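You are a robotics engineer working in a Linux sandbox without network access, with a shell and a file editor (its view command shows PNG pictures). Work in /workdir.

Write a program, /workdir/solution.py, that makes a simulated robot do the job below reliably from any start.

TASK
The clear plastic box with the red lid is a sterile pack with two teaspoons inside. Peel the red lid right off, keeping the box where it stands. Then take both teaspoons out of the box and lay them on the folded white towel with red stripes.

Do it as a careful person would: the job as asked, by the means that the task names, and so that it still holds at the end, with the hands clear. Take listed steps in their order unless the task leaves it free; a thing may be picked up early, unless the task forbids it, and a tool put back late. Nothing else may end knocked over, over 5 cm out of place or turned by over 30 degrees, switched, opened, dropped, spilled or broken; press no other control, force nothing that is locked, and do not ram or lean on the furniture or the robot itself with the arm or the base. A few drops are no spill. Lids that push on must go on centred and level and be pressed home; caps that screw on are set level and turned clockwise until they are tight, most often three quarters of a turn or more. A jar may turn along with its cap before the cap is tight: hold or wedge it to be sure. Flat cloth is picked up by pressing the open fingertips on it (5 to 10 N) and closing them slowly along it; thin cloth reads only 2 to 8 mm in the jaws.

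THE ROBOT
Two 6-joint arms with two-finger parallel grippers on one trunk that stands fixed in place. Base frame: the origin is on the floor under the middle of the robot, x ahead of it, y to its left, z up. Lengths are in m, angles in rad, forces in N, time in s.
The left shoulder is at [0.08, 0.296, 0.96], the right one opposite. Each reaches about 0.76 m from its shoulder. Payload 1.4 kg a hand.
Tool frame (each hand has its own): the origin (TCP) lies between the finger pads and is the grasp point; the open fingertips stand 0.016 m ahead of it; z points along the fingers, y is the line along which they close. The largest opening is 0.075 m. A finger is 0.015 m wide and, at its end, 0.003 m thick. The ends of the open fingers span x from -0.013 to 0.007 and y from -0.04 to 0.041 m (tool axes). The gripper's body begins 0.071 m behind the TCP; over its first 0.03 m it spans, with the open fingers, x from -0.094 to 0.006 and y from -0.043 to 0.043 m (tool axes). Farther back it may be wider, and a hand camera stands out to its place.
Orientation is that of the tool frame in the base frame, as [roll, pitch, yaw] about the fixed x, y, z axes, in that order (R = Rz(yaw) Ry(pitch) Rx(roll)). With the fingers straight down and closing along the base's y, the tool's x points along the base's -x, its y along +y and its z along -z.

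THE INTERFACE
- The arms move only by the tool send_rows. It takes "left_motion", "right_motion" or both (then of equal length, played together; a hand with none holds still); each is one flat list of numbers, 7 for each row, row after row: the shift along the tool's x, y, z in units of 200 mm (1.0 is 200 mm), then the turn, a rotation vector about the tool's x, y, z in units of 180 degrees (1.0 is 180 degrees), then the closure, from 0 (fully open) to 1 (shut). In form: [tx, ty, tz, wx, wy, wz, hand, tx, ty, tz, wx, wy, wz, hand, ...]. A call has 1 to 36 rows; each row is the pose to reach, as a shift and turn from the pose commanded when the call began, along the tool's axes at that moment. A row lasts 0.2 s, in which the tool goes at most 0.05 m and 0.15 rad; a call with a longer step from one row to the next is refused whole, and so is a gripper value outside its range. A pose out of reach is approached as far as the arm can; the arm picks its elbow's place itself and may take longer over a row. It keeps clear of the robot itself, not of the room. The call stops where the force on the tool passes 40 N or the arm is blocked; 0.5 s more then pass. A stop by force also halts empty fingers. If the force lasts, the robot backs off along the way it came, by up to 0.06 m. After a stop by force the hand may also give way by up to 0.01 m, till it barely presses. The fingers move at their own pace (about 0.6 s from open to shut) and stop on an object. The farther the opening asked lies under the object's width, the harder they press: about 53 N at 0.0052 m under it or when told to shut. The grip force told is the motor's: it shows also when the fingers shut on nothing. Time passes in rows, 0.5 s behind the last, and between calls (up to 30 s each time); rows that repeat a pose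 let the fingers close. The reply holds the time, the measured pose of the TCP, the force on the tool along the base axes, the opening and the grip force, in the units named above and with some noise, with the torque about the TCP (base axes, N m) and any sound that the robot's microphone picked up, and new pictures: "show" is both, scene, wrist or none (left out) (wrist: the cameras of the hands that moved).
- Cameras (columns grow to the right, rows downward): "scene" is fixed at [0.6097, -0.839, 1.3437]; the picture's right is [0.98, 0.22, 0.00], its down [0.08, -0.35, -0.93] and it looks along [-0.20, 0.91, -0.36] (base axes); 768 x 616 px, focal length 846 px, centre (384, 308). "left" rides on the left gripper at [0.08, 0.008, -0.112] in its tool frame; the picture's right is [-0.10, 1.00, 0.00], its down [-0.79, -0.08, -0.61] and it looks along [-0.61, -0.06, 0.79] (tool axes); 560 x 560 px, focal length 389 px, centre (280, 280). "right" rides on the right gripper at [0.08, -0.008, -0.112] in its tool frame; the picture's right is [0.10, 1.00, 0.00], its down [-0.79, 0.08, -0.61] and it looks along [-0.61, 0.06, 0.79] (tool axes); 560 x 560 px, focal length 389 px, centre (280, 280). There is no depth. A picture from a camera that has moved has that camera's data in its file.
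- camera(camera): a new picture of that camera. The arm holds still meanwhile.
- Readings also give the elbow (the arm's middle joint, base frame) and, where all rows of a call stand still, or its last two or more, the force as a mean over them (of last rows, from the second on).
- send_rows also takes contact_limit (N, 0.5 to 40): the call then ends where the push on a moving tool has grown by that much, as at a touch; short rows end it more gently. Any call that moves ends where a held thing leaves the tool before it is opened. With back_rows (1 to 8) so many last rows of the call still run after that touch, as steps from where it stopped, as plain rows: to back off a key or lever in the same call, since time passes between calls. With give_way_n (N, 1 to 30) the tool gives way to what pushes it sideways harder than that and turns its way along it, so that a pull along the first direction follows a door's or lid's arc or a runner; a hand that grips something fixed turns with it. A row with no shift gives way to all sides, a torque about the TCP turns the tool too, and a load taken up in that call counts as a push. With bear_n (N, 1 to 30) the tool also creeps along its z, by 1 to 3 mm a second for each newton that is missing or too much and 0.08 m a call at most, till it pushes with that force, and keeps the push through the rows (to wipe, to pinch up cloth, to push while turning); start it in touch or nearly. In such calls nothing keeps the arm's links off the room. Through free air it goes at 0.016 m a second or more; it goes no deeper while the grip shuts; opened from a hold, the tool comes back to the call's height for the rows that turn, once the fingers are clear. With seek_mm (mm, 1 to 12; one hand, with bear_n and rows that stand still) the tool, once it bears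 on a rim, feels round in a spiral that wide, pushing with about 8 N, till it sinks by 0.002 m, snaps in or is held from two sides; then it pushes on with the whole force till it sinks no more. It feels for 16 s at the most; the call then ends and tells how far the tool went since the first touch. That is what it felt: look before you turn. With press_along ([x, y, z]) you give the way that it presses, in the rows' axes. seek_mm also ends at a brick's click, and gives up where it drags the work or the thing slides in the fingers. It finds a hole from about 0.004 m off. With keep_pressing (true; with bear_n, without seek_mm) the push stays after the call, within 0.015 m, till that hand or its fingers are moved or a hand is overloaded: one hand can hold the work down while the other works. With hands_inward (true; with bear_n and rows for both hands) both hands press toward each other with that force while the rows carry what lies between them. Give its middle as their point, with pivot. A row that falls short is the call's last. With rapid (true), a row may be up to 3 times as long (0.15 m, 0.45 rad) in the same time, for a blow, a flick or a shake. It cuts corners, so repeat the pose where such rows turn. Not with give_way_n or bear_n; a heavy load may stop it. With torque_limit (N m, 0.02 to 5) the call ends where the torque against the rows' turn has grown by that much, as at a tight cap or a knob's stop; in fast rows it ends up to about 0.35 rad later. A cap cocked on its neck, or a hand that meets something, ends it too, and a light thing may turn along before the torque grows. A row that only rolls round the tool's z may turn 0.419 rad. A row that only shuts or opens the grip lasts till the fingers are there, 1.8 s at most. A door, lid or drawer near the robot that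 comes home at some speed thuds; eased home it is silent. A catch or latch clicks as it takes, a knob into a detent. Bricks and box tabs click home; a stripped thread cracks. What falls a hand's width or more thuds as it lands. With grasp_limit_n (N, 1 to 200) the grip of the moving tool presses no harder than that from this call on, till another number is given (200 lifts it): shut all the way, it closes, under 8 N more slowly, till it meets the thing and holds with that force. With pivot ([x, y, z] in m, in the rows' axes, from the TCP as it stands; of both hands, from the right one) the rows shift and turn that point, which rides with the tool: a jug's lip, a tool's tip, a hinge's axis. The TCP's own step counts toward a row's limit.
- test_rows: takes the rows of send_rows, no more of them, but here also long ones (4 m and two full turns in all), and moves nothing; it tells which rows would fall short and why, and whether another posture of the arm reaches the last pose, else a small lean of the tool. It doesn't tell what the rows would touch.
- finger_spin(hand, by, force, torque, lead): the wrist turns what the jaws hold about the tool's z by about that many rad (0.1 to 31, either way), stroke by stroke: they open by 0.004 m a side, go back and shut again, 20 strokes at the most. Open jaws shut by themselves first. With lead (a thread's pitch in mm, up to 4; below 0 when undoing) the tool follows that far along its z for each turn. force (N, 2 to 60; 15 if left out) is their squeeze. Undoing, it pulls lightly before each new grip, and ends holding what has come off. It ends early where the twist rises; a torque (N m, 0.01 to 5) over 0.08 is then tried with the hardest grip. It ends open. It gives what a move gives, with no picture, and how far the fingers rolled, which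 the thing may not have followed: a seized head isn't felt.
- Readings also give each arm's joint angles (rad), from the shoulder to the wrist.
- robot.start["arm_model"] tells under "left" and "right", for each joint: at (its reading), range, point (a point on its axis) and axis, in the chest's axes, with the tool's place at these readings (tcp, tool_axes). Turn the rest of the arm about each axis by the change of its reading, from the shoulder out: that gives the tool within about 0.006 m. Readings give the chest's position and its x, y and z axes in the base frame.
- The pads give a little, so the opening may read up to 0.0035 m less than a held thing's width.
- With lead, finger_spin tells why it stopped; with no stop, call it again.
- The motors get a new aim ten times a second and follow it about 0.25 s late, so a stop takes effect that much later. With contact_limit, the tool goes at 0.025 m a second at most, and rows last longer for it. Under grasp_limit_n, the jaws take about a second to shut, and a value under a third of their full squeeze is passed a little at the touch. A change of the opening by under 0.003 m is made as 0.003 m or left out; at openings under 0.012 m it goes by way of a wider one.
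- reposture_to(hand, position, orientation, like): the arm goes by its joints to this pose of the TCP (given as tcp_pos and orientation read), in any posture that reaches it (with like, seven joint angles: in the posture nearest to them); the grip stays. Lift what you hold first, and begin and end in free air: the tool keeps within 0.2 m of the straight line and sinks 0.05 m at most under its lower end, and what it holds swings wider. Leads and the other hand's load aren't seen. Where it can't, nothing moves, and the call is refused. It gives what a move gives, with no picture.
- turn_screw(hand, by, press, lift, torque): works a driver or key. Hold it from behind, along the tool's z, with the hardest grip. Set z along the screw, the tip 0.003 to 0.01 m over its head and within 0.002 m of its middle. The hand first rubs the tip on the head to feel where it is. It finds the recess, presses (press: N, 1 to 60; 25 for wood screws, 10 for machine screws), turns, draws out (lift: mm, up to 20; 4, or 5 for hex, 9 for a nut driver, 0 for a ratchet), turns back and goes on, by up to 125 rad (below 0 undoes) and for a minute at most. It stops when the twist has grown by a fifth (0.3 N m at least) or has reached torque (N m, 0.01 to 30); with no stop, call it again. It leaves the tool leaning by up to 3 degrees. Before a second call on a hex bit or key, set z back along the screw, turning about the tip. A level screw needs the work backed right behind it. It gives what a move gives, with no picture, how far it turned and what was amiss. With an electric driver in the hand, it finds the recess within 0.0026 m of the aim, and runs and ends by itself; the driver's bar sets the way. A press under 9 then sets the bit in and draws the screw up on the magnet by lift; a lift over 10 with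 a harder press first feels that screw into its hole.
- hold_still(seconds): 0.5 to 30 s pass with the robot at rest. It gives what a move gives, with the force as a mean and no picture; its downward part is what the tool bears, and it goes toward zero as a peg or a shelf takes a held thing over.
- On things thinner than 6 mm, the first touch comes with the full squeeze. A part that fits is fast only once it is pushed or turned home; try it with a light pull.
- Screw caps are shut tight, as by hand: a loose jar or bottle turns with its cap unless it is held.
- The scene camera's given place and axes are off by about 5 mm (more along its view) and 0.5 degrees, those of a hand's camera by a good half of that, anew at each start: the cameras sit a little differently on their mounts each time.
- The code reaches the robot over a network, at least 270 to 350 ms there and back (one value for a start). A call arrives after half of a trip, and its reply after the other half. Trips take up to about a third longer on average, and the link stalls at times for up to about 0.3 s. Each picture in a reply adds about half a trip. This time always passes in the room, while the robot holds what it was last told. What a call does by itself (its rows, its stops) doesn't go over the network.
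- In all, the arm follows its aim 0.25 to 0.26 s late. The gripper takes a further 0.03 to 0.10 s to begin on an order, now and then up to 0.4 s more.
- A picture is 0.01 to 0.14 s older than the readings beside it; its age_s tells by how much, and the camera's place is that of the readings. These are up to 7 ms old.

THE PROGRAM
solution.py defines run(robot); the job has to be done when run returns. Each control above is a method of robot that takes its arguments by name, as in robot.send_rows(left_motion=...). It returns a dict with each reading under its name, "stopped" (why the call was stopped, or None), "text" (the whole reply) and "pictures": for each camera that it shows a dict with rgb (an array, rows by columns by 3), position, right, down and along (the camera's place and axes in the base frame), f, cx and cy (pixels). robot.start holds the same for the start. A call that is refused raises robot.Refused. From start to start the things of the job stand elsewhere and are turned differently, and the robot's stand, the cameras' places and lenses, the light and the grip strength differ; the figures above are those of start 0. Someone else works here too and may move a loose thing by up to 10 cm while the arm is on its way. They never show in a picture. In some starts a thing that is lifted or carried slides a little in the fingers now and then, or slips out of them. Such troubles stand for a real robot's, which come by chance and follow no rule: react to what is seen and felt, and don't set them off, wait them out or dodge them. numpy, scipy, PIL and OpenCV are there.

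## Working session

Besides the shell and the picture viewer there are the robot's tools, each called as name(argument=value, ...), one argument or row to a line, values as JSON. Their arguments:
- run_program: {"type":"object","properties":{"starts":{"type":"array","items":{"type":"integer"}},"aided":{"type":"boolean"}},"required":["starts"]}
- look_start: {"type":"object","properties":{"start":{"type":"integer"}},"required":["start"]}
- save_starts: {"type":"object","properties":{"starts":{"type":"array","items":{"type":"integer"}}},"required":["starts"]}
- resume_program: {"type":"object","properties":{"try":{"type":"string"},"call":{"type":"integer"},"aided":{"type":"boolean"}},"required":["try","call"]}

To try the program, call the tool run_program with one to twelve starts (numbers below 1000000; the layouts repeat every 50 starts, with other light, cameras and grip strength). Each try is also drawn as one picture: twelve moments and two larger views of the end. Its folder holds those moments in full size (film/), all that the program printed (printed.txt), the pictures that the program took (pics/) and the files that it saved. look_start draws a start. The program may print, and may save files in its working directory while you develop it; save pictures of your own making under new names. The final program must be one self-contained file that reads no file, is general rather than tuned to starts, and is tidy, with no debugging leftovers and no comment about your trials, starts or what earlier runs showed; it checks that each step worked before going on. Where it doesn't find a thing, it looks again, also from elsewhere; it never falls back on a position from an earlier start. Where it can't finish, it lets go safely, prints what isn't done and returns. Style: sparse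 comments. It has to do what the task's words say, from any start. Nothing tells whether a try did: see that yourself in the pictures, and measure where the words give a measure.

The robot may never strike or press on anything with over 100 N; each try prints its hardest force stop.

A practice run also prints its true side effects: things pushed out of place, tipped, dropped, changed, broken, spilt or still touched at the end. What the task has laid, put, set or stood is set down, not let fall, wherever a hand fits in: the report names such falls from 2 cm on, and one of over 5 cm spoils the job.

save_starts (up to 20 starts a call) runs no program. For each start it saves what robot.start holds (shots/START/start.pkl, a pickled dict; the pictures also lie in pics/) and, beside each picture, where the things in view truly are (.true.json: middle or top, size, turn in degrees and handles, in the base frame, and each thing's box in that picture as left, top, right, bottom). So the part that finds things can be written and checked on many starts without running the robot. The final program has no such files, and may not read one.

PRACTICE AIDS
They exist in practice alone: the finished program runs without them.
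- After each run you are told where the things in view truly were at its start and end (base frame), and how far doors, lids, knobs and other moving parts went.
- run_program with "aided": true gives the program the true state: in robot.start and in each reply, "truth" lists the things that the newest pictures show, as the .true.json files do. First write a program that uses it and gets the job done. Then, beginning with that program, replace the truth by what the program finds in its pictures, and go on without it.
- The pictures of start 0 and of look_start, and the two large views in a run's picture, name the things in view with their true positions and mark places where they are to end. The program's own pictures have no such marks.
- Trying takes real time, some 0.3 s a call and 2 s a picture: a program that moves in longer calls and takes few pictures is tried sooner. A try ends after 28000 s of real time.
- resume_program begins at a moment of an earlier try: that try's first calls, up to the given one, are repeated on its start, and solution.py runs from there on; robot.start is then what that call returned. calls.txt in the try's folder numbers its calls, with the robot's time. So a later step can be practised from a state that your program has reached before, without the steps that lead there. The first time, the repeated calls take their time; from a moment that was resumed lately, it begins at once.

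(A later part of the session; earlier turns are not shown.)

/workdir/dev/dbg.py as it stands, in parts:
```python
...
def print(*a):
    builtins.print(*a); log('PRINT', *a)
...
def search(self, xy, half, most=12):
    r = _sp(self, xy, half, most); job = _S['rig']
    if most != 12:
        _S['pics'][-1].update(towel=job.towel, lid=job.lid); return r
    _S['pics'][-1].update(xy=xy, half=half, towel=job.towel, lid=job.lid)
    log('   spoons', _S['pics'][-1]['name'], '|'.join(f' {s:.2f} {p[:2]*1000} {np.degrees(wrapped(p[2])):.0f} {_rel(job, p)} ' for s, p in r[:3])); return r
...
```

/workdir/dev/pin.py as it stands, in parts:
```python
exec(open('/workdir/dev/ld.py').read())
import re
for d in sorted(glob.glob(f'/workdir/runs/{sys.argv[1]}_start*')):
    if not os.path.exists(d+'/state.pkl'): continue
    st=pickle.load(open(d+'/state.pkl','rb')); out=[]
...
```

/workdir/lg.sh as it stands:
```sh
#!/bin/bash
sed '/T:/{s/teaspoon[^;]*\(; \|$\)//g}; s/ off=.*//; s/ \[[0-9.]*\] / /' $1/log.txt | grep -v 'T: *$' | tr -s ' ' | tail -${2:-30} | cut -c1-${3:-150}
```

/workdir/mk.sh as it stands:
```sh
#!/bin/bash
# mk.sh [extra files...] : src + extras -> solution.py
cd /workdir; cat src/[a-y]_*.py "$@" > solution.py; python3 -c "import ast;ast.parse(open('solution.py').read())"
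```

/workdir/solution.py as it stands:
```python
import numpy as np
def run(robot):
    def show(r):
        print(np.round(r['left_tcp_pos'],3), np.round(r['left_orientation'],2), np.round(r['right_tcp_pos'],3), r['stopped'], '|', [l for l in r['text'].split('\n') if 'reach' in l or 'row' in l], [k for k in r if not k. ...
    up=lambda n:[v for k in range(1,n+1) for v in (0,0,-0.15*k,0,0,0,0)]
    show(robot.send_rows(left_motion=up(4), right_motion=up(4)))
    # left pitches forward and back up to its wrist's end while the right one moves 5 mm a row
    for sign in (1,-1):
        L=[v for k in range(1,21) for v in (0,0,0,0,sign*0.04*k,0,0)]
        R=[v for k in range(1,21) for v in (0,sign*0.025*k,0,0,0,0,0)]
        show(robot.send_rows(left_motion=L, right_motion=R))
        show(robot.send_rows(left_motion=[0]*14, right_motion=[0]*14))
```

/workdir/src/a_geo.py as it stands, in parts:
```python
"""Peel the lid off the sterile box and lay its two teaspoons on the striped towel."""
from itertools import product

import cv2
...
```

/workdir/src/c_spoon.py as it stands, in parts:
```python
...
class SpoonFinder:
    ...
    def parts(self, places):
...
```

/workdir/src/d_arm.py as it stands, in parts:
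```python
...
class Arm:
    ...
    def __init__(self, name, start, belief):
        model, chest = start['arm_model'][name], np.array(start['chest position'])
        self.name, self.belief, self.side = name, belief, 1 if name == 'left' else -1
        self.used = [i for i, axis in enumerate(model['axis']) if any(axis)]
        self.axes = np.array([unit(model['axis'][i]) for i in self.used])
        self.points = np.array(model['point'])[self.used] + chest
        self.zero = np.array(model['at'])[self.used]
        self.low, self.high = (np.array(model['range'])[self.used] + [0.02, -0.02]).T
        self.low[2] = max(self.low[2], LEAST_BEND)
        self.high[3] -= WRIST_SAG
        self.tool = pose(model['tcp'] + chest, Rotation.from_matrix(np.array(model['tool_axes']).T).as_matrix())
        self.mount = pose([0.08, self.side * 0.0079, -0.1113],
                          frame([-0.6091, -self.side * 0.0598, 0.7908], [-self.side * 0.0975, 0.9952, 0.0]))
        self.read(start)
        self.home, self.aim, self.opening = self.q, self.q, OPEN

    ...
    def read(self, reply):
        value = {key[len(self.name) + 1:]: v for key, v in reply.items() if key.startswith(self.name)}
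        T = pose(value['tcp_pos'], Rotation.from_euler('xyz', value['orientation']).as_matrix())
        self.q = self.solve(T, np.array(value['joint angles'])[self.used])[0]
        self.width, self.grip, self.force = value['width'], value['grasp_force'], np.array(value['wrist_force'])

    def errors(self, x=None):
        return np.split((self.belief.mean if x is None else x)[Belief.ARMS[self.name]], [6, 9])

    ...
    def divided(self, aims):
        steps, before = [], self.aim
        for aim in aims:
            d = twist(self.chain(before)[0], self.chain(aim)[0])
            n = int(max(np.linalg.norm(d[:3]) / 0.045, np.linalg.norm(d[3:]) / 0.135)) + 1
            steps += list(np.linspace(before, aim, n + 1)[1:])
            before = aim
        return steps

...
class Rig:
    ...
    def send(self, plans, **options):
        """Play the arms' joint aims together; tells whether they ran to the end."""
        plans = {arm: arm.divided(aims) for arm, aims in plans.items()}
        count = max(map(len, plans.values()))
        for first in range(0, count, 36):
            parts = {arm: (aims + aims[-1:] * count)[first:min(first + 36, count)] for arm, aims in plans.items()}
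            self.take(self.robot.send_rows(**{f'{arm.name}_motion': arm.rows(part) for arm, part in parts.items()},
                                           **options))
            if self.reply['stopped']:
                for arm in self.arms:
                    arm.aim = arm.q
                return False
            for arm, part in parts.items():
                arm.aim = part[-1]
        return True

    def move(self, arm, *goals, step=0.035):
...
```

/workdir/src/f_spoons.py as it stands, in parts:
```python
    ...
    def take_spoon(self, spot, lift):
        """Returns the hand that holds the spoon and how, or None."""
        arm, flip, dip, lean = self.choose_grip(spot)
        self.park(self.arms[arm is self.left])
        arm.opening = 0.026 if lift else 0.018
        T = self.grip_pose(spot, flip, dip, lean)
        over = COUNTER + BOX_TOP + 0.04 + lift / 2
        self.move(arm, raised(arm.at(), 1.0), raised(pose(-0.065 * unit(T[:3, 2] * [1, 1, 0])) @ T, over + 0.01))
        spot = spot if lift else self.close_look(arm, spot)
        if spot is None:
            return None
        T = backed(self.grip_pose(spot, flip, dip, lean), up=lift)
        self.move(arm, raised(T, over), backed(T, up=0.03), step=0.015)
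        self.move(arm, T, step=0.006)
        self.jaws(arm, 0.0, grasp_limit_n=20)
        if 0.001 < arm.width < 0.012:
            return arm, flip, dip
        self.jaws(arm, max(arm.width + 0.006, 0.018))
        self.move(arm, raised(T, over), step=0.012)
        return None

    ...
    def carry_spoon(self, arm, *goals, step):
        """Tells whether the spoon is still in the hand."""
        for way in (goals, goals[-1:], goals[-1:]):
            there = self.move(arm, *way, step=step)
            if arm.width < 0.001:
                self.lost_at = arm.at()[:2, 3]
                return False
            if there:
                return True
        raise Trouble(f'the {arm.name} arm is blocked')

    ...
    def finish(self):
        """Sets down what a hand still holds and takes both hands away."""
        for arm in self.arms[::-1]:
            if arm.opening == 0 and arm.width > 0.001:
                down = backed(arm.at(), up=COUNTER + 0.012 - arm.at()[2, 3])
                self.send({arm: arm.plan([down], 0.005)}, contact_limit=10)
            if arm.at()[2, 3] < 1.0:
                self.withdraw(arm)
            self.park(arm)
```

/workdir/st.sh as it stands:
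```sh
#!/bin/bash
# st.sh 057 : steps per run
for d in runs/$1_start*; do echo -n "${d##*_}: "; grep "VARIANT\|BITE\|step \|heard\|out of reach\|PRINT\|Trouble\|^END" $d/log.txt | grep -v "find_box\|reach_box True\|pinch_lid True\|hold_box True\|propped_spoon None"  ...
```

```bash
cd /workdir && python3 - <<'E'
p='src/d_arm.py'; s=open(p).read()
s=s.replace('''            for arm, part in parts.items():
                arm.aim = part[-1]
        return True
''','''            short = re.search(r'out of reach.*?row (\\d+)', self.reply['text'])
            for arm, part in parts.items():
                arm.aim = part[int(short[1]) - 1 if short else -1]
            if short:
                return False
        return True
''')
s=s.replace('''        self.low, self.high = (np.array(model['range'])[self.used] + [0.02, -0.02]).T
''','''        self.ends = (np.array(model['range'])[self.used] + [0.02, -0.02]).T
        self.low, self.high = self.ends.copy()
''')
s=s.replace('''        steps, before = [], self.aim
        for aim in aims:
''','''        steps, before = [], self.aim
        for aim in np.clip(aims, *self.ends):
''')
s=s.replace('''    def errors(self, x=None):''','''    def holds(self):
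        return self.width > 0.001 and self.grip > 3

    def errors(self, x=None):''')
open(p,'w').write(s)
p='src/a_geo.py'; s=open(p).read()
s=s.replace('from itertools import product\n','import re\nfrom itertools import product\n')
open(p,'w').write(s)
p='src/f_spoons.py'; s=open(p).read()
s=s.replace("if 0.001 < arm.width < 0.012:","if arm.holds() and arm.width < 0.012:")
s=s.replace("            if arm.width < 0.001:\n","            if not arm.holds():\n")
s=s.replace("if arm.opening == 0 and arm.width > 0.001:","if arm.opening == 0 and arm.holds():")
open(p,'w').write(s)
E
grep -n "self.jaws(\|self.send(" src/[def]_*.py | cut -c1-150; grep -n "^import\|^from" dev/dbg.py; grep -n "def _send\|Rig.send\|send" dev/dbg.py | head
```

```text
src/d_arm.py:190:        done = self.send({arm: arm.plan(goals, step)})
src/d_arm.py:203:            self.send({arm: [q + np.where(np.abs(rest) < 0.0007, 0.5 * lead, push)] * 2})
src/d_arm.py:207:        return self.send({arm: [arm.aim] * 2}, **options)
src/d_arm.py:212:            self.jaws(arm, OPEN)
src/d_arm.py:216:                self.jaws(arm, squeezed, grasp_limit_n=200)
src/e_job.py:32:                self.send({arm: [arm.joints_for(T, arm.home)] * 2})
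src/e_job.py:85:        self.send({arm: arm.plan([backed(arm.at(), up=0.06), pose(arm.at()[:3, 3] + [0, 0, 0.13], facing(0, 74)),
src/e_job.py:141:        self.jaws(right, 0.0, grasp_limit_n=200)
src/e_job.py:153:            self.jaws(left, 0.062, grasp_limit_n=6)
src/e_job.py:157:            self.jaws(left, OPEN)
src/e_job.py:167:        self.send({right: [right.loaded(right.q, -force * self.box()[:3, 0], before[:3, 3])] * 3})
src/e_job.py:168:        self.send({right: [right.q] * 2})
src/e_job.py:182:            done = self.send({arm: list(np.linspace(arm.aim, aim, 3)[1:]) for arm, aim in aims.items()})
src/e_job.py:186:            self.jaws(left, left.width - 0.007, grasp_limit_n=20)
src/e_job.py:191:        self.send({arm: list(np.linspace(arm.aim, aim, 4)[1:]) for arm, aim in rest.items()})
src/e_job.py:219:        self.jaws(self.left, 0.058, grasp_limit_n=4)
src/e_job.py:263:        self.jaws(right, 0.0, grasp_limit_n=5)
src/e_job.py:265:        self.jaws(right, 0.026, grasp_limit_n=200)
src/f_spoons.py:107:        self.jaws(arm, 0.0, grasp_limit_n=20)
src/f_spoons.py:110:        self.jaws(arm, max(arm.width + 0.006, 0.018))
src/f_spoons.py:165:        self.jaws(arm, 0.018)
src/f_spoons.py:203:                self.send({arm: arm.plan([down], 0.005)}, contact_limit=10)
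4:import builtins, traceback, pickle, os, copy
45:_send = Rig.send
46:def send(self, plans, **kw):
48:    ok = _send(self, plans, **kw); r = self.reply; Bi = np.linalg.inv(self.box())
57:Rig.send = send
```

```bash
cd /workdir && ./mk.sh dev/dbg.py && python3 -m pyflakes solution.py 2>/dev/null | head -3
```

```text
(no output)
```

run_program(
  starts=[59,63,159,209,111,73,74,75,76,77],
)

```text
start 59: the program ran to its end; ended at 199 s after 102 calls; force stops 0; side effects: none; picture: runs/068_start59/film.png
truly, at the start (base frame, m): food box middle [0.5, 0.18, 0.93], turned 0.0 degrees; teaspoon middle [0.5, 0.192, 0.912], turned 1.0 degrees; folded tea towel middle [0.462, -0.094, 0.908], turned 136.0 degrees; teaspoon middle [0.5, 0.168, 0.911], turned 1.0 degrees; lid middle [0.5, 0.18, 0.959], turned 0.0 degrees; cutlery drawer middle [0.573, 0.456, 0.726], slid to 0.0 (shut 0.0, open 0.42); mug middle [0.67, 0.365, 0.947], turned -150.0 degrees; mug middle [0.68, 0.24, 0.947], turned 160.0 degrees
truly, at the end (base frame, m): food box middle [0.5, 0.183, 0.93], turned 0.0 degrees; teaspoon middle [0.473, -0.064, 0.924], turned -34.0 degrees; folded tea towel middle [0.456, -0.098, 0.908], turned 137.0 degrees; teaspoon middle [0.44, -0.107, 0.924], turned -42.0 degrees; mug middle [0.67, 0.365, 0.947], turned -150.0 degrees; mug middle [0.68, 0.24, 0.947], turned 160.0 degrees
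truly, parts that move: cutlery drawer slides from 0 (shut) to 420 (open) mm: 0 at the start, 0 to 0 on the way, 0 at the end; kettle switch turns from 0 (shut) to 14 (open) degrees: 0 at the start, 0 to 0 on the way, 0 at the end

start 63: the program ran to its end; ended at 215 s after 110 calls; force stops 0; side effects: none; picture: runs/068_start63/film.png
truly, at the start (base frame, m): food box middle [0.55, 0.13, 0.93], turned 0.0 degrees; teaspoon middle [0.55, 0.142, 0.912], turned 1.0 degrees; folded tea towel middle [0.569, -0.049, 0.908], turned 10.0 degrees; teaspoon middle [0.55, 0.118, 0.911], turned 1.0 degrees; lid middle [0.55, 0.13, 0.959], turned 0.0 degrees; cutlery drawer middle [0.623, 0.406, 0.726], slid to 0.0 (shut 0.0, open 0.42); mug middle [0.72, 0.315, 0.947], turned -150.0 degrees; crockery cupboard door middle [0.427, -0.182, 0.475], turned to 0.0 degrees (shut 0.0, open 100.0)
truly, at the end (base frame, m): food box middle [0.55, 0.128, 0.93], turned -2.0 degrees; teaspoon middle [0.552, -0.06, 0.924], turned -32.0 degrees; folded tea towel middle [0.569, -0.049, 0.908], turned 10.0 degrees; teaspoon middle [0.582, -0.024, 0.924], turned -36.0 degrees; lid middle [0.577, -0.273, 0.918], turned -102.0 degrees; mug middle [0.72, 0.315, 0.947], turned -150.0 degrees; cutlery drawer middle [0.623, 0.406, 0.726], slid to 0.0 (shut 0.0, open 0.42)
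truly, parts that move: cutlery drawer slides from 0 (shut) to 420 (open) mm: 0 at the start, 0 to 0 on the way, 0 at the end; crockery cupboard door turns from 0 (shut) to 100 (open) degrees: 0 at the start, 0 to 0 on the way, 0 at the end; kettle switch turns from 0 (shut) to 14 (open) degrees: 0 at the start, 0 to 0 on the way, 0 at the end

start 159: the program ran to its end; ended at 195 s after 104 calls; force stops 0; side effects: none; picture: runs/068_start159/film.png
truly, at the start (base frame, m): food box middle [0.5, 0.18, 0.93], turned 0.0 degrees; teaspoon middle [0.5, 0.192, 0.912], turned 1.0 degrees; folded tea towel middle [0.462, -0.094, 0.908], turned 136.0 degrees; teaspoon middle [0.5, 0.168, 0.911], turned 1.0 degrees; lid middle [0.5, 0.18, 0.959], turned 0.0 degrees; cutlery drawer middle [0.573, 0.456, 0.726], slid to 0.0 (shut 0.0, open 0.42); mug middle [0.67, 0.365, 0.947], turned -150.0 degrees; mug middle [0.68, 0.24, 0.947], turned 160.0 degrees
truly, at the end (base frame, m): food box middle [0.499, 0.179, 0.93], turned 1.0 degrees; teaspoon middle [0.447, -0.111, 0.924], turned -43.0 degrees; folded tea towel middle [0.464, -0.096, 0.908], turned 136.0 degrees; teaspoon middle [0.476, -0.083, 0.924], turned -46.0 degrees; lid middle [0.532, -0.336, 0.918], turned -110.0 degrees; mug middle [0.67, 0.365, 0.947], turned -150.0 degrees; mug middle [0.68, 0.24, 0.947], turned 160.0 degrees; side plate middle [0.72, 0.535, 0.91], turned -90.0 degrees
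truly, parts that move: cutlery drawer slides from 0 (shut) to 420 (open) mm: 0 at the start, 0 to 0 on the way, 0 at the end

start 209: the program ran to its end; ended at 271 s after 131 calls; force stops 0; side effects: none; picture: runs/068_start209/film.png
truly, at the start (base frame, m): food box middle [0.5, 0.18, 0.93], turned 0.0 degrees; teaspoon middle [0.5, 0.192, 0.912], turned 1.0 degrees; folded tea towel middle [0.462, -0.094, 0.908], turned 136.0 degrees; teaspoon middle [0.5, 0.168, 0.911], turned 1.0 degrees; lid middle [0.5, 0.18, 0.959], turned 0.0 degrees; cutlery drawer middle [0.573, 0.456, 0.726], slid to 0.0 (shut 0.0, open 0.42); mug middle [0.67, 0.365, 0.947], turned -150.0 degrees; mug middle [0.68, 0.24, 0.947], turned 160.0 degrees
truly, at the end (base frame, m): food box middle [0.499, 0.18, 0.93], turned -2.0 degrees; teaspoon middle [0.452, -0.122, 0.924], turned -51.0 degrees; folded tea towel middle [0.47, -0.101, 0.908], turned 135.0 degrees; teaspoon middle [0.477, -0.084, 0.924], turned -45.0 degrees; lid middle [0.537, -0.322, 0.918], turned -96.0 degrees; mug middle [0.67, 0.365, 0.947], turned -150.0 degrees; mug middle [0.68, 0.24, 0.947], turned 160.0 degrees; side plate middle [0.72, 0.535, 0.91], turned -90.0 degrees
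truly, parts that move: cutlery drawer slides from 0 (shut) to 420 (open) mm: 0 at the start, 0 to 0 on the way, 0 at the end

start 111: the program ran to its end; ended at 230 s after 114 calls; force stops 0; side effects: none; picture: runs/068_start111/film.png
truly, at the start (base frame, m): food box middle [0.5, 0.18, 0.93], turned 0.0 degrees; teaspoon middle [0.5, 0.192, 0.912], turned 1.0 degrees; folded tea towel middle [0.48, -0.174, 0.908], turned 65.0 degrees; teaspoon middle [0.5, 0.168, 0.911], turned 1.0 degrees; lid middle [0.5, 0.18, 0.959], turned 0.0 degrees; cutlery drawer middle [0.573, 0.456, 0.726], slid to 0.0 (shut 0.0, open 0.42); mug middle [0.67, 0.365, 0.947], turned -150.0 degrees; mug middle [0.68, 0.24, 0.947], turned 160.0 degrees
truly, at the end (base frame, m): food box middle [0.497, 0.182, 0.93], turned -1.0 degrees; teaspoon middle [0.453, -0.176, 0.924], turned -50.0 degrees; folded tea towel middle [0.481, -0.175, 0.908], turned 65.0 degrees; teaspoon middle [0.487, -0.158, 0.924], turned -52.0 degrees; mug middle [0.67, 0.365, 0.947], turned -150.0 degrees; mug middle [0.68, 0.24, 0.947], turned 160.0 degrees; side plate middle [0.72, 0.535, 0.91], turned -90.0 degrees
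truly, parts that move: cutlery drawer slides from 0 (shut) to 420 (open) mm: 0 at the start, 0 to 0 on the way, 0 at the end; kettle switch turns from 0 (shut) to 14 (open) degrees: 0 at the start, 0 to 0 on the way, 0 at the end

start 73: the program ran to its end; ended at 197 s after 104 calls; force stops 0; side effects: none; picture: runs/068_start73/film.png
truly, at the start (base frame, m): food box middle [0.55, 0.18, 0.93], turned 0.0 degrees; teaspoon middle [0.55, 0.192, 0.912], turned 1.0 degrees; folded tea towel middle [0.487, -0.1, 0.908], turned -40.0 degrees; teaspoon middle [0.55, 0.168, 0.911], turned 1.0 degrees; lid middle [0.55, 0.18, 0.959], turned 0.0 degrees; cutlery drawer middle [0.623, 0.456, 0.726], slid to 0.0 (shut 0.0, open 0.42); turner middle [0.67, 0.283, 0.718], turned 0.0 degrees; wooden spoon middle [0.67, 0.345, 0.716], turned 0.0 degrees; mug middle [0.72, 0.365, 0.947], turned -150.0 degrees; mug middle [0.73, 0.24, 0.947], turned 160.0 degrees; cutlery tray middle [0.64, 0.54, 0.733], turned -90.0 degrees
truly, at the end (base frame, m): food box middle [0.552, 0.178, 0.93], turned -2.0 degrees; teaspoon middle [0.461, -0.113, 0.924], turned -42.0 degrees; folded tea towel middle [0.481, -0.104, 0.908], turned -39.0 degrees; teaspoon middle [0.493, -0.089, 0.924], turned -46.0 degrees; mug middle [0.72, 0.365, 0.947], turned -150.0 degrees
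truly, parts that move: cutlery drawer slides from 0 (shut) to 420 (open) mm: 0 at the start, 0 to 0 on the way, 0 at the end; kettle switch turns from 0 (shut) to 14 (open) degrees: 0 at the start, 0 to 0 on the way, 0 at the end

start 74: the program ran to its end; ended at 201 s after 107 calls; force stops 0; side effects: none; picture: runs/068_start74/film.png
truly, at the start (base frame, m): food box middle [0.55, 0.13, 0.93], turned 0.0 degrees; teaspoon middle [0.55, 0.142, 0.912], turned 1.0 degrees; folded tea towel middle [0.478, -0.115, 0.908], turned 5.0 degrees; teaspoon middle [0.55, 0.118, 0.911], turned 1.0 degrees; lid middle [0.55, 0.13, 0.959], turned 0.0 degrees; cutlery drawer middle [0.623, 0.406, 0.726], slid to 0.0 (shut 0.0, open 0.42); mug middle [0.72, 0.315, 0.947], turned -150.0 degrees; crockery cupboard door middle [0.427, -0.182, 0.475], turned to 0.0 degrees (shut 0.0, open 100.0)
truly, at the end (base frame, m): food box middle [0.549, 0.128, 0.93], turned -4.0 degrees; teaspoon middle [0.452, -0.12, 0.924], turned -45.0 degrees; folded tea towel middle [0.472, -0.118, 0.908], turned 6.0 degrees; teaspoon middle [0.498, -0.084, 0.924], turned -50.0 degrees; mug middle [0.72, 0.315, 0.947], turned -150.0 degrees; cutlery drawer middle [0.623, 0.406, 0.726], slid to 0.0 (shut 0.0, open 0.42)
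truly, parts that move: cutlery drawer slides from 0 (shut) to 420 (open) mm: 0 at the start, 0 to 0 on the way, 0 at the end; crockery cupboard door turns from 0 (shut) to 100 (open) degrees: 0 at the start, 0 to 0 on the way, 0 at the end; kettle switch turns from 0 (shut) to 14 (open) degrees: 0 at the start, 0 to 0 on the way, 0 at the end

start 75: the program ran to its end; ended at 204 s after 108 calls; force stops 0; side effects: none; picture: runs/068_start75/film.png
truly, at the start (base frame, m): food box middle [0.55, 0.13, 0.93], turned 0.0 degrees; teaspoon middle [0.55, 0.142, 0.912], turned 1.0 degrees; folded tea towel middle [0.507, -0.06, 0.908], turned 22.0 degrees; teaspoon middle [0.55, 0.118, 0.911], turned 1.0 degrees; lid middle [0.55, 0.13, 0.959], turned 0.0 degrees; cutlery drawer middle [0.623, 0.406, 0.726], slid to 0.0 (shut 0.0, open 0.42); crockery cupboard door middle [0.427, -0.182, 0.475], turned to 0.0 degrees (shut 0.0, open 100.0)
truly, at the end (base frame, m): food box middle [0.549, 0.128, 0.93], turned -3.0 degrees; teaspoon middle [0.485, -0.064, 0.924], turned -37.0 degrees; folded tea towel middle [0.508, -0.061, 0.908], turned 22.0 degrees; teaspoon middle [0.528, -0.028, 0.924], turned -42.0 degrees; lid middle [0.591, -0.264, 0.918], turned -91.0 degrees
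truly, parts that move: cutlery drawer slides from 0 (shut) to 420 (open) mm: 0 at the start, 0 to 0 on the way, 0 at the end; crockery cupboard door turns from 0 (shut) to 100 (open) degrees: 0 at the start, 0 to 0 on the way, 0 at the end

start 76: the program ran to its end; ended at 175 s after 99 calls; force stops 0; side effects: none; picture: runs/068_start76/film.png
truly, at the start (base frame, m): food box middle [0.5, 0.18, 0.93], turned 0.0 degrees; teaspoon middle [0.5, 0.192, 0.912], turned 1.0 degrees; folded tea towel middle [0.481, 0.019, 0.908], turned -104.0 degrees; teaspoon middle [0.5, 0.168, 0.911], turned 1.0 degrees; lid middle [0.5, 0.18, 0.959], turned 0.0 degrees; cutlery drawer middle [0.573, 0.456, 0.726], slid to 0.0 (shut 0.0, open 0.42); mug middle [0.67, 0.365, 0.947], turned -150.0 degrees; mug middle [0.68, 0.24, 0.947], turned 160.0 degrees
truly, at the end (base frame, m): food box middle [0.5, 0.181, 0.93], turned 1.0 degrees; teaspoon middle [0.46, 0.002, 0.924], turned -33.0 degrees; folded tea towel middle [0.481, 0.019, 0.908], turned -104.0 degrees; teaspoon middle [0.489, 0.034, 0.924], turned -36.0 degrees; lid middle [0.503, -0.169, 0.918], turned -21.0 degrees; mug middle [0.67, 0.365, 0.947], turned -150.0 degrees; mug middle [0.68, 0.24, 0.947], turned 160.0 degrees; side plate middle [0.72, 0.535, 0.91], turned -90.0 degrees
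truly, parts that move: cutlery drawer slides from 0 (shut) to 420 (open) mm: 0 at the start, 0 to 0 on the way, 0 at the end

start 77: the program ran to its end; ended at 238 s after 120 calls; force stops 0; side effects: none; picture: runs/068_start77/film.png
truly, at the start (base frame, m): food box middle [0.55, 0.08, 0.93], turned 0.0 degrees; teaspoon middle [0.55, 0.092, 0.912], turned 1.0 degrees; folded tea towel middle [0.579, -0.14, 0.908], turned 124.0 degrees; teaspoon middle [0.55, 0.068, 0.911], turned 1.0 degrees; lid middle [0.55, 0.08, 0.959], turned 0.0 degrees; cutlery drawer middle [0.623, 0.356, 0.726], slid to 0.0 (shut 0.0, open 0.42); mug middle [0.72, 0.265, 0.947], turned -150.0 degrees; crockery cupboard door middle [0.427, -0.232, 0.475], turned to 0.0 degrees (shut 0.0, open 100.0)
truly, at the end (base frame, m): food box middle [0.549, 0.081, 0.93], turned -1.0 degrees; teaspoon middle [0.584, -0.105, 0.924], turned -31.0 degrees; folded tea towel middle [0.577, -0.139, 0.908], turned 124.0 degrees; teaspoon middle [0.55, -0.144, 0.924], turned -27.0 degrees; lid middle [0.552, -0.373, 0.918], turned -90.0 degrees; mug middle [0.72, 0.265, 0.947], turned -150.0 degrees; cutlery drawer middle [0.623, 0.356, 0.726], slid to 0.0 (shut 0.0, open 0.42)
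truly, parts that move: cutlery drawer slides from 0 (shut) to 420 (open) mm: 0 at the start, 0 to 0 on the way, 0 at the end; crockery cupboard door turns from 0 (shut) to 100 (open) degrees: 0 at the start, 0 to 0 on the way, 0 at the end; kettle switch turns from 0 (shut) to 14 (open) degrees: 0 at the start, 0 to 0 on the way, 0 at the end
```

```bash
cd /workdir && cp -r src old/src_068; ./st.sh 068 330 | grep -v '^$' | sed 's/heard: //g; s/pop;pop_lid True;free_lid True;//'; for d in runs/068*; do echo -n "${d##*_}: "; grep "feel_box/jaws" $d/log.txt | sed 's/.*tip=\[ *\([^ ]*\) *\([^ ]*\).* w=\([^ ]*\).*/x\1 w\3;/' | tr '\n' ' '; done; echo; for s in 209 77 111; do echo == $s; ./lg.sh runs/068_start$s 400 150 | sed -n '/lid_is_off True/,$p' | grep -v "^#.*\(park\|look_at\|carry.* g=2\|take_spoon/move\|lay_spoon/move\)\|see_towel\|propped" | cut -c1-125| head -24; done
```

```text
start111:  lid_is_off True [608. -12.] -75;lay_spoon False;lay_spoon True;lay_spoon True;
start159:  lid_is_off True [ 528. -336.] 68;lay_spoon True;lay_spoon True;
start209:  lid_is_off True [ 524. -324.] 82;lay_spoon False;lay_spoon True;lay_spoon False;propped_spoon (array([484.4, 168. , 1.9]), 19);lay_spoon True;
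start59:  lid_is_off True [656. 0.] -82;lay_spoon True;lay_spoon True;
start63:  lid_is_off True [ 568. -268.] 82;lay_spoon True;lay_spoon True;
start73:  lid_is_off True [692. -8.] -90;lay_spoon True;lay_spoon True;
start74:  lid_is_off True [668. -64.] 82;lay_spoon True;lay_spoon True;
start75:  lid_is_off True [ 580. -268.] -90;lay_spoon True;lay_spoon True;
start76:  lid_is_off True [ 492. -172.] -23;lay_spoon True;lay_spoon True;
start77:  lid_is_off True [ 540. -368.] -90;lay_spoon True;lay_spoon False;lay_spoon True;
start111: x-50.5 w69.8; start159: x-47.5 w70.8; start209: x-47.7 w70.3; start59: x-49.2 w67.8; start63: x-47.5 w70.3; start73: x-47.6 w67.2; start74: x-50.3 w69.6; start75: x-48.6 w68.9; start76: x-47.1 w70.2; start77: x-48.6 w69.7; 
== 209
 step lid_is_off True [ 524. -324.] 82
 spoons left 0.55 [497.5 190.8] -4 F | 0.51 [497. 165.5] -4 F | 0.23 [614.7 291.5] 71 F 
#76 take_spoon/jaws L tip=[ 2.8 12.7 9.6] dip=53 lead=[-1.8 -0.6 -6.1] F=[-0.5 0.2 0.9] w=5.3 g=18 
 take ('left', 0, 54) refit 0.54 [-0.1 -0.7 1.9] F
#77 carry_spoon/move L tip=[ 3.6 13.4 66.6] dip=54 lead=[0. 0. 0.] F=[-0.6 0. 1.1] w=0.0 g=43 stopped in row 7 (left hand): t
 step lay_spoon False
 spoons left 0.52 [493. 179.5] 14 F | 0.40 [500.1 167. ] -0 F | 0.23 [608.7 302.5] 78 F 
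#88 take_spoon/jaws L tip=[-1.6 1.2 12.2] dip=53 lead=[-1.4 0.6 -6.3] F=[-3.3 2.4 0.6] w=5.3 g=23 
 take ('left', 0, 54) refit 0.55 [-2.4 1.3 -2. ] F
#94 lay_spoon/jaws L tip=[ -49.9 -292.5 24.5] dip=53 lead=[-2.2 1.2 0.4] F=[-0.7 1.1 0.2] w=18.2 g=0 
 step lay_spoon True
 spoons right 0.53 [ 438.8 -120.1] -49 F | 0.24 [ 496.5 -165.6] 46 F | 0.22 [ 510.1 -196.3] -36 F 
 spoons left 0.42 [495. 167.4] -1 F | 0.29 [504.3 220.2] 2 F | 0.23 [472.3 231.6] 27 F 
#110 take_spoon/jaws L tip=[ 2.5 -11.4 7.7] dip=54 lead=[-0.1 3.3 -4. ] F=[-2.7 0.5 0. ] w=4.9 g=24 
 take ('left', 0, 54) refit 0.54 [ 4.9 -0.1 0.9] F
#111 carry_spoon/move L tip=[ 2.6 -11.2 81.6] dip=54 lead=[0. 0. 0.] F=[-0.2 -0.3 -2.3] w=0.8 g=0 stopped in row 9 (left hand
 step lay_spoon False
#119 take_spoon/jaws L tip=[-12.9 -10.7 27.8] dip=53 lead=[-1. 0.6 -5.2] F=[-1.2 -0.8 1.6] w=5.7 g=24 
 take ('left', 0, 54) refit 0.44 [ 0.2 9.8 -5.6] F
#126 lay_spoon/jaws L tip=[ -24. -262. 23.] dip=54 lead=[ 0.9 -0.7 -4.4] F=[-2.4 1. 1.2] w=17.9 g=0 
 step lay_spoon True
 spoons right 0.58 [468.3 -88.5] -47 F | 0.52 [ 445.2 -125.2] -50 F | 0.21 [ 517.2 -158.2] 38 F 
== 77
 step lid_is_off True [ 540. -368.] -90
 spoons left 0.61 [540.9 71.2] -3 F | 0.60 [541.7 96.5] -4 F | 0.35 [546.8 115.1] -9 F 
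 camera crept 1.7
#78 take_spoon/jaws L tip=[ -0.3 -15.6 12.9] dip=53 lead=[-2.1 -0.3 0.4] F=[ 2.5 -1.9 0.5] w=1.5 g=36 
 take ('left', 0, 54) refit 0.61 [11.9 -1.1 -0.3] F
#79 carry_spoon/move L tip=[ -0.4 -14.5 84.7] dip=53 lead=[-0.1 -2.3 -2.6] F=[-6.2 3.8 -3.4] w=1.5 g=36 
#80 carry_spoon/move L tip=[ -46.2 -209.6 58.3] dip=37 lead=[-0.1 -2.5 8.7] F=[-1.2 0.6 -1.2] w=1.5 g=36 
#82 carry_spoon/move L tip=[ -8.6 -240.9 53.6] dip=34 lead=[ 1.8 0. -6.4] F=[ 0.4 -1.7 1.3] w=1.5 g=36 
#83 carry_spoon/move L tip=[ -5.6 -246.2 42.9] dip=33 lead=[ -5.7 4.7 -28. ] F=[-3.5 3.9 2.5] w=1.5 g=36 
#84 carry_spoon/move L tip=[ -7.9 -241.1 28.6] dip=35 lead=[ -3.1 4.1 -16.5] F=[-2.2 1.3 2.1] w=1.9 g=19 
#85 lay_spoon/jaws L tip=[ -9.1 -239.4 25.2] dip=36 lead=[ 0.2 0.4 -7.7] F=[-2.8 1.8 0.7] w=17.9 g=0 
 step lay_spoon True
 spoons right 0.51 [ 547. -144.2] -23 F 
 spoons left 0.56 [544.9 95.6] 0 F | 0.35 [549. -48.9] -158 F | 0.25 [653.6 136.6] 26 F 
#97 take_spoon/jaws L tip=[-10.7 10.7 10. ] dip=54 lead=[ 0.3 -0.2 2. ] F=[ 4.2 -3.1 0.6] w=4.7 g=18 
 take ('left', 0, 54) refit 0.64 [ 7.9 0.3 -0.9] F
#98 carry_spoon/move L tip=[-9.8 11.5 87.6] dip=53 lead=[0. 0. 0.] F=[ 1.2 -0.6 0.3] w=0.0 g=44 stopped in row 8 (left hand):
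 step lay_spoon False
 spoons left 0.56 [545.8 94.2] -1 F | 0.35 [523.1 -57.2] 32 F | 0.20 [659.3 133.9] 41 F 
#109 take_spoon/jaws L tip=[-18.2 10. 10.1] dip=54 lead=[0.7 1.1 0.9] F=[ 2.3 -2.1 -1.4] w=4.9 g=19 
 take ('left', 0, 54) refit 0.62 [5. 0.4 0.2] F
#110 carry_spoon/move L tip=[-18.5 11.4 87.2] dip=53 lead=[ 1. -0.3 -5.2] F=[-6.8 3.8 -3.4] w=4.9 g=18 
#111 carry_spoon/move L tip=[ -28. -171.7 59.3] dip=39 lead=[-2.1 -1. 7.7] F=[ 5.9 -3.6 0.6] w=4.9 g=18 
#113 carry_spoon/move L tip=[ 13.8 -195.2 56.2] dip=35 lead=[ 0.2 0.4 -8.9] F=[-6.1 5.4 -1.5] w=4.9 g=19 
== 111
 step lid_is_off True [608. -12.] -75
 spoons left 0.58 [494.9 194. ] -2 F | 0.53 [494.9 168.6] -2 F | 0.24 [622.9 295.1] 67 F 
#74 take_spoon/jaws L tip=[-2.7 13.7 10.2] dip=53 lead=[-3. 1.9 -7. ] F=[0.2 0.5 2.6] w=5.0 g=22 
 take ('left', 0, 54) refit 0.61 [ 9.9 -0.9 0.3] F
#76 carry_spoon/move L tip=[ -22.9 -138.9 77.2] dip=52 lead=[0. 0. 0.] F=[-1.1 -0.2 1.1] w=0.0 g=39 stopped in row 7 (left ha
 step lay_spoon False
 spoons left 0.43 [448.1 74.7] 11 F | 0.26 [513.9 137.1] 51 F | 0.25 [534. 123.3] 63 F 
#83 take_spoon/jaws L tip=[ -48.8 -102.6 6.2] dip=54 lead=[-2.2 0.8 -7. ] F=[-0.4 0.7 2.7] w=4.7 g=21 
 take ('left', 0, 54) refit 0.58 [11.8 1.8 1.8] F
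#89 lay_spoon/jaws L tip=[ -49.5 -371. 31.2] dip=45 lead=[ -0.2 3.5 -14.8] F=[ 1.6 -2.4 1.1] w=17.7 g=0 
 step lay_spoon True
 spoons right 0.54 [ 448.5 -180.3] -48 F | 0.24 [ 416.4 -103.9] 61 F | 0.22 [ 505.9 -269.5] 169 F 
 spoons left 0.25 [556.4 69.5] -115 F | 0.25 [ 414.8 -104. ] 60 F | 0.21 [415. -53.] -21 F 
 spoons left 0.56 [497. 175.2] 3 F | 0.25 [623.9 294.2] 68 F | 0.20 [622.5 288.6] 89 F 
#103 take_spoon/jaws L tip=[-10.9 -3.5 10.5] dip=54 lead=[-1.7 0.8 -7. ] F=[-0.1 0.8 1.8] w=5.3 g=22 
 take ('left', 0, 54) refit 0.57 [ 1. -1. -1.2] F
#109 lay_spoon/jaws L tip=[ -26.2 -342.4 28.9] dip=47 lead=[ -3.5 1.1 -12.9] F=[ 3.2 -2.9 1.5] w=18.3 g=0 
 step lay_spoon True
 spoons right 0.52 [ 478.7 -161. ] -47 F | 0.49 [ 447.3 -181.7] -50 F 
```

```bash
cd /workdir && python3 - <<'E'
p='src/d_arm.py'; s=open(p).read()
s=s.replace('''        """Play the arms' joint aims together; tells whether they ran to the end."""''','''        """Play the arms' joint aims together; tells whether they ran to the end, with no stop or row out of reach."""''')
open(p,'w').write(s)
E
./mk.sh && cp solution.py old/sol_068.py && awk 'length>120' solution.py; wc -l solution.py; grep -n "open(\|pickle\|truth\|log(\|print(" solution.py | grep -v "np.log"; grep -n "#" solution.py | cut -c1-130; python3 - <<'E'
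import ast,re
s=open('solution.py').read(); t=ast.parse(s)
names=[n.name for n in ast.walk(t) if isinstance(n,(ast.FunctionDef,ast.ClassDef))]+[x.id for n in t.body if isinstance(n,ast.Assign) for x in ast.walk(n) if isinstance(x,ast.Name) and isinstance(x.ctx,ast.Store)]+[a.asname or a.name for n in t.body if isinstance(n,(ast.Import,ast.ImportFrom)) for a in n.names]
print('unused',[n for n in names if len(re.findall(r'\b'+n+r'\b',s))<2])
E
```

```text
1236 solution.py
1232:        print(f'Not done: {lid}{2 - len(job.laid)} of 2 teaspoons are not on the towel ({trouble}).')
1236:        print(f'Not done: the hands may not be clear ({trouble}).')
21:# Geometry
87:# Pictures
141:# The lid and its box
254:# The towel
274:# The open fingertips in the left hand's picture; the right one's is its mirror image
302:# The counter
315:# The spoons; a spoon's place is (x, y, yaw), with the bowl ahead
437:# The arms
440:LEAST_BEND = 0.75  # a straighter elbow reads its friction as a great force
704:# The job
719:    # Looking
732:            if attempt == 2:  # a joint may be at its end on the straight way
805:    # The lid
1001:            self.loose |= attempt > 1  # a pop may go unheard
1017:    # The spoons
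unused []
```

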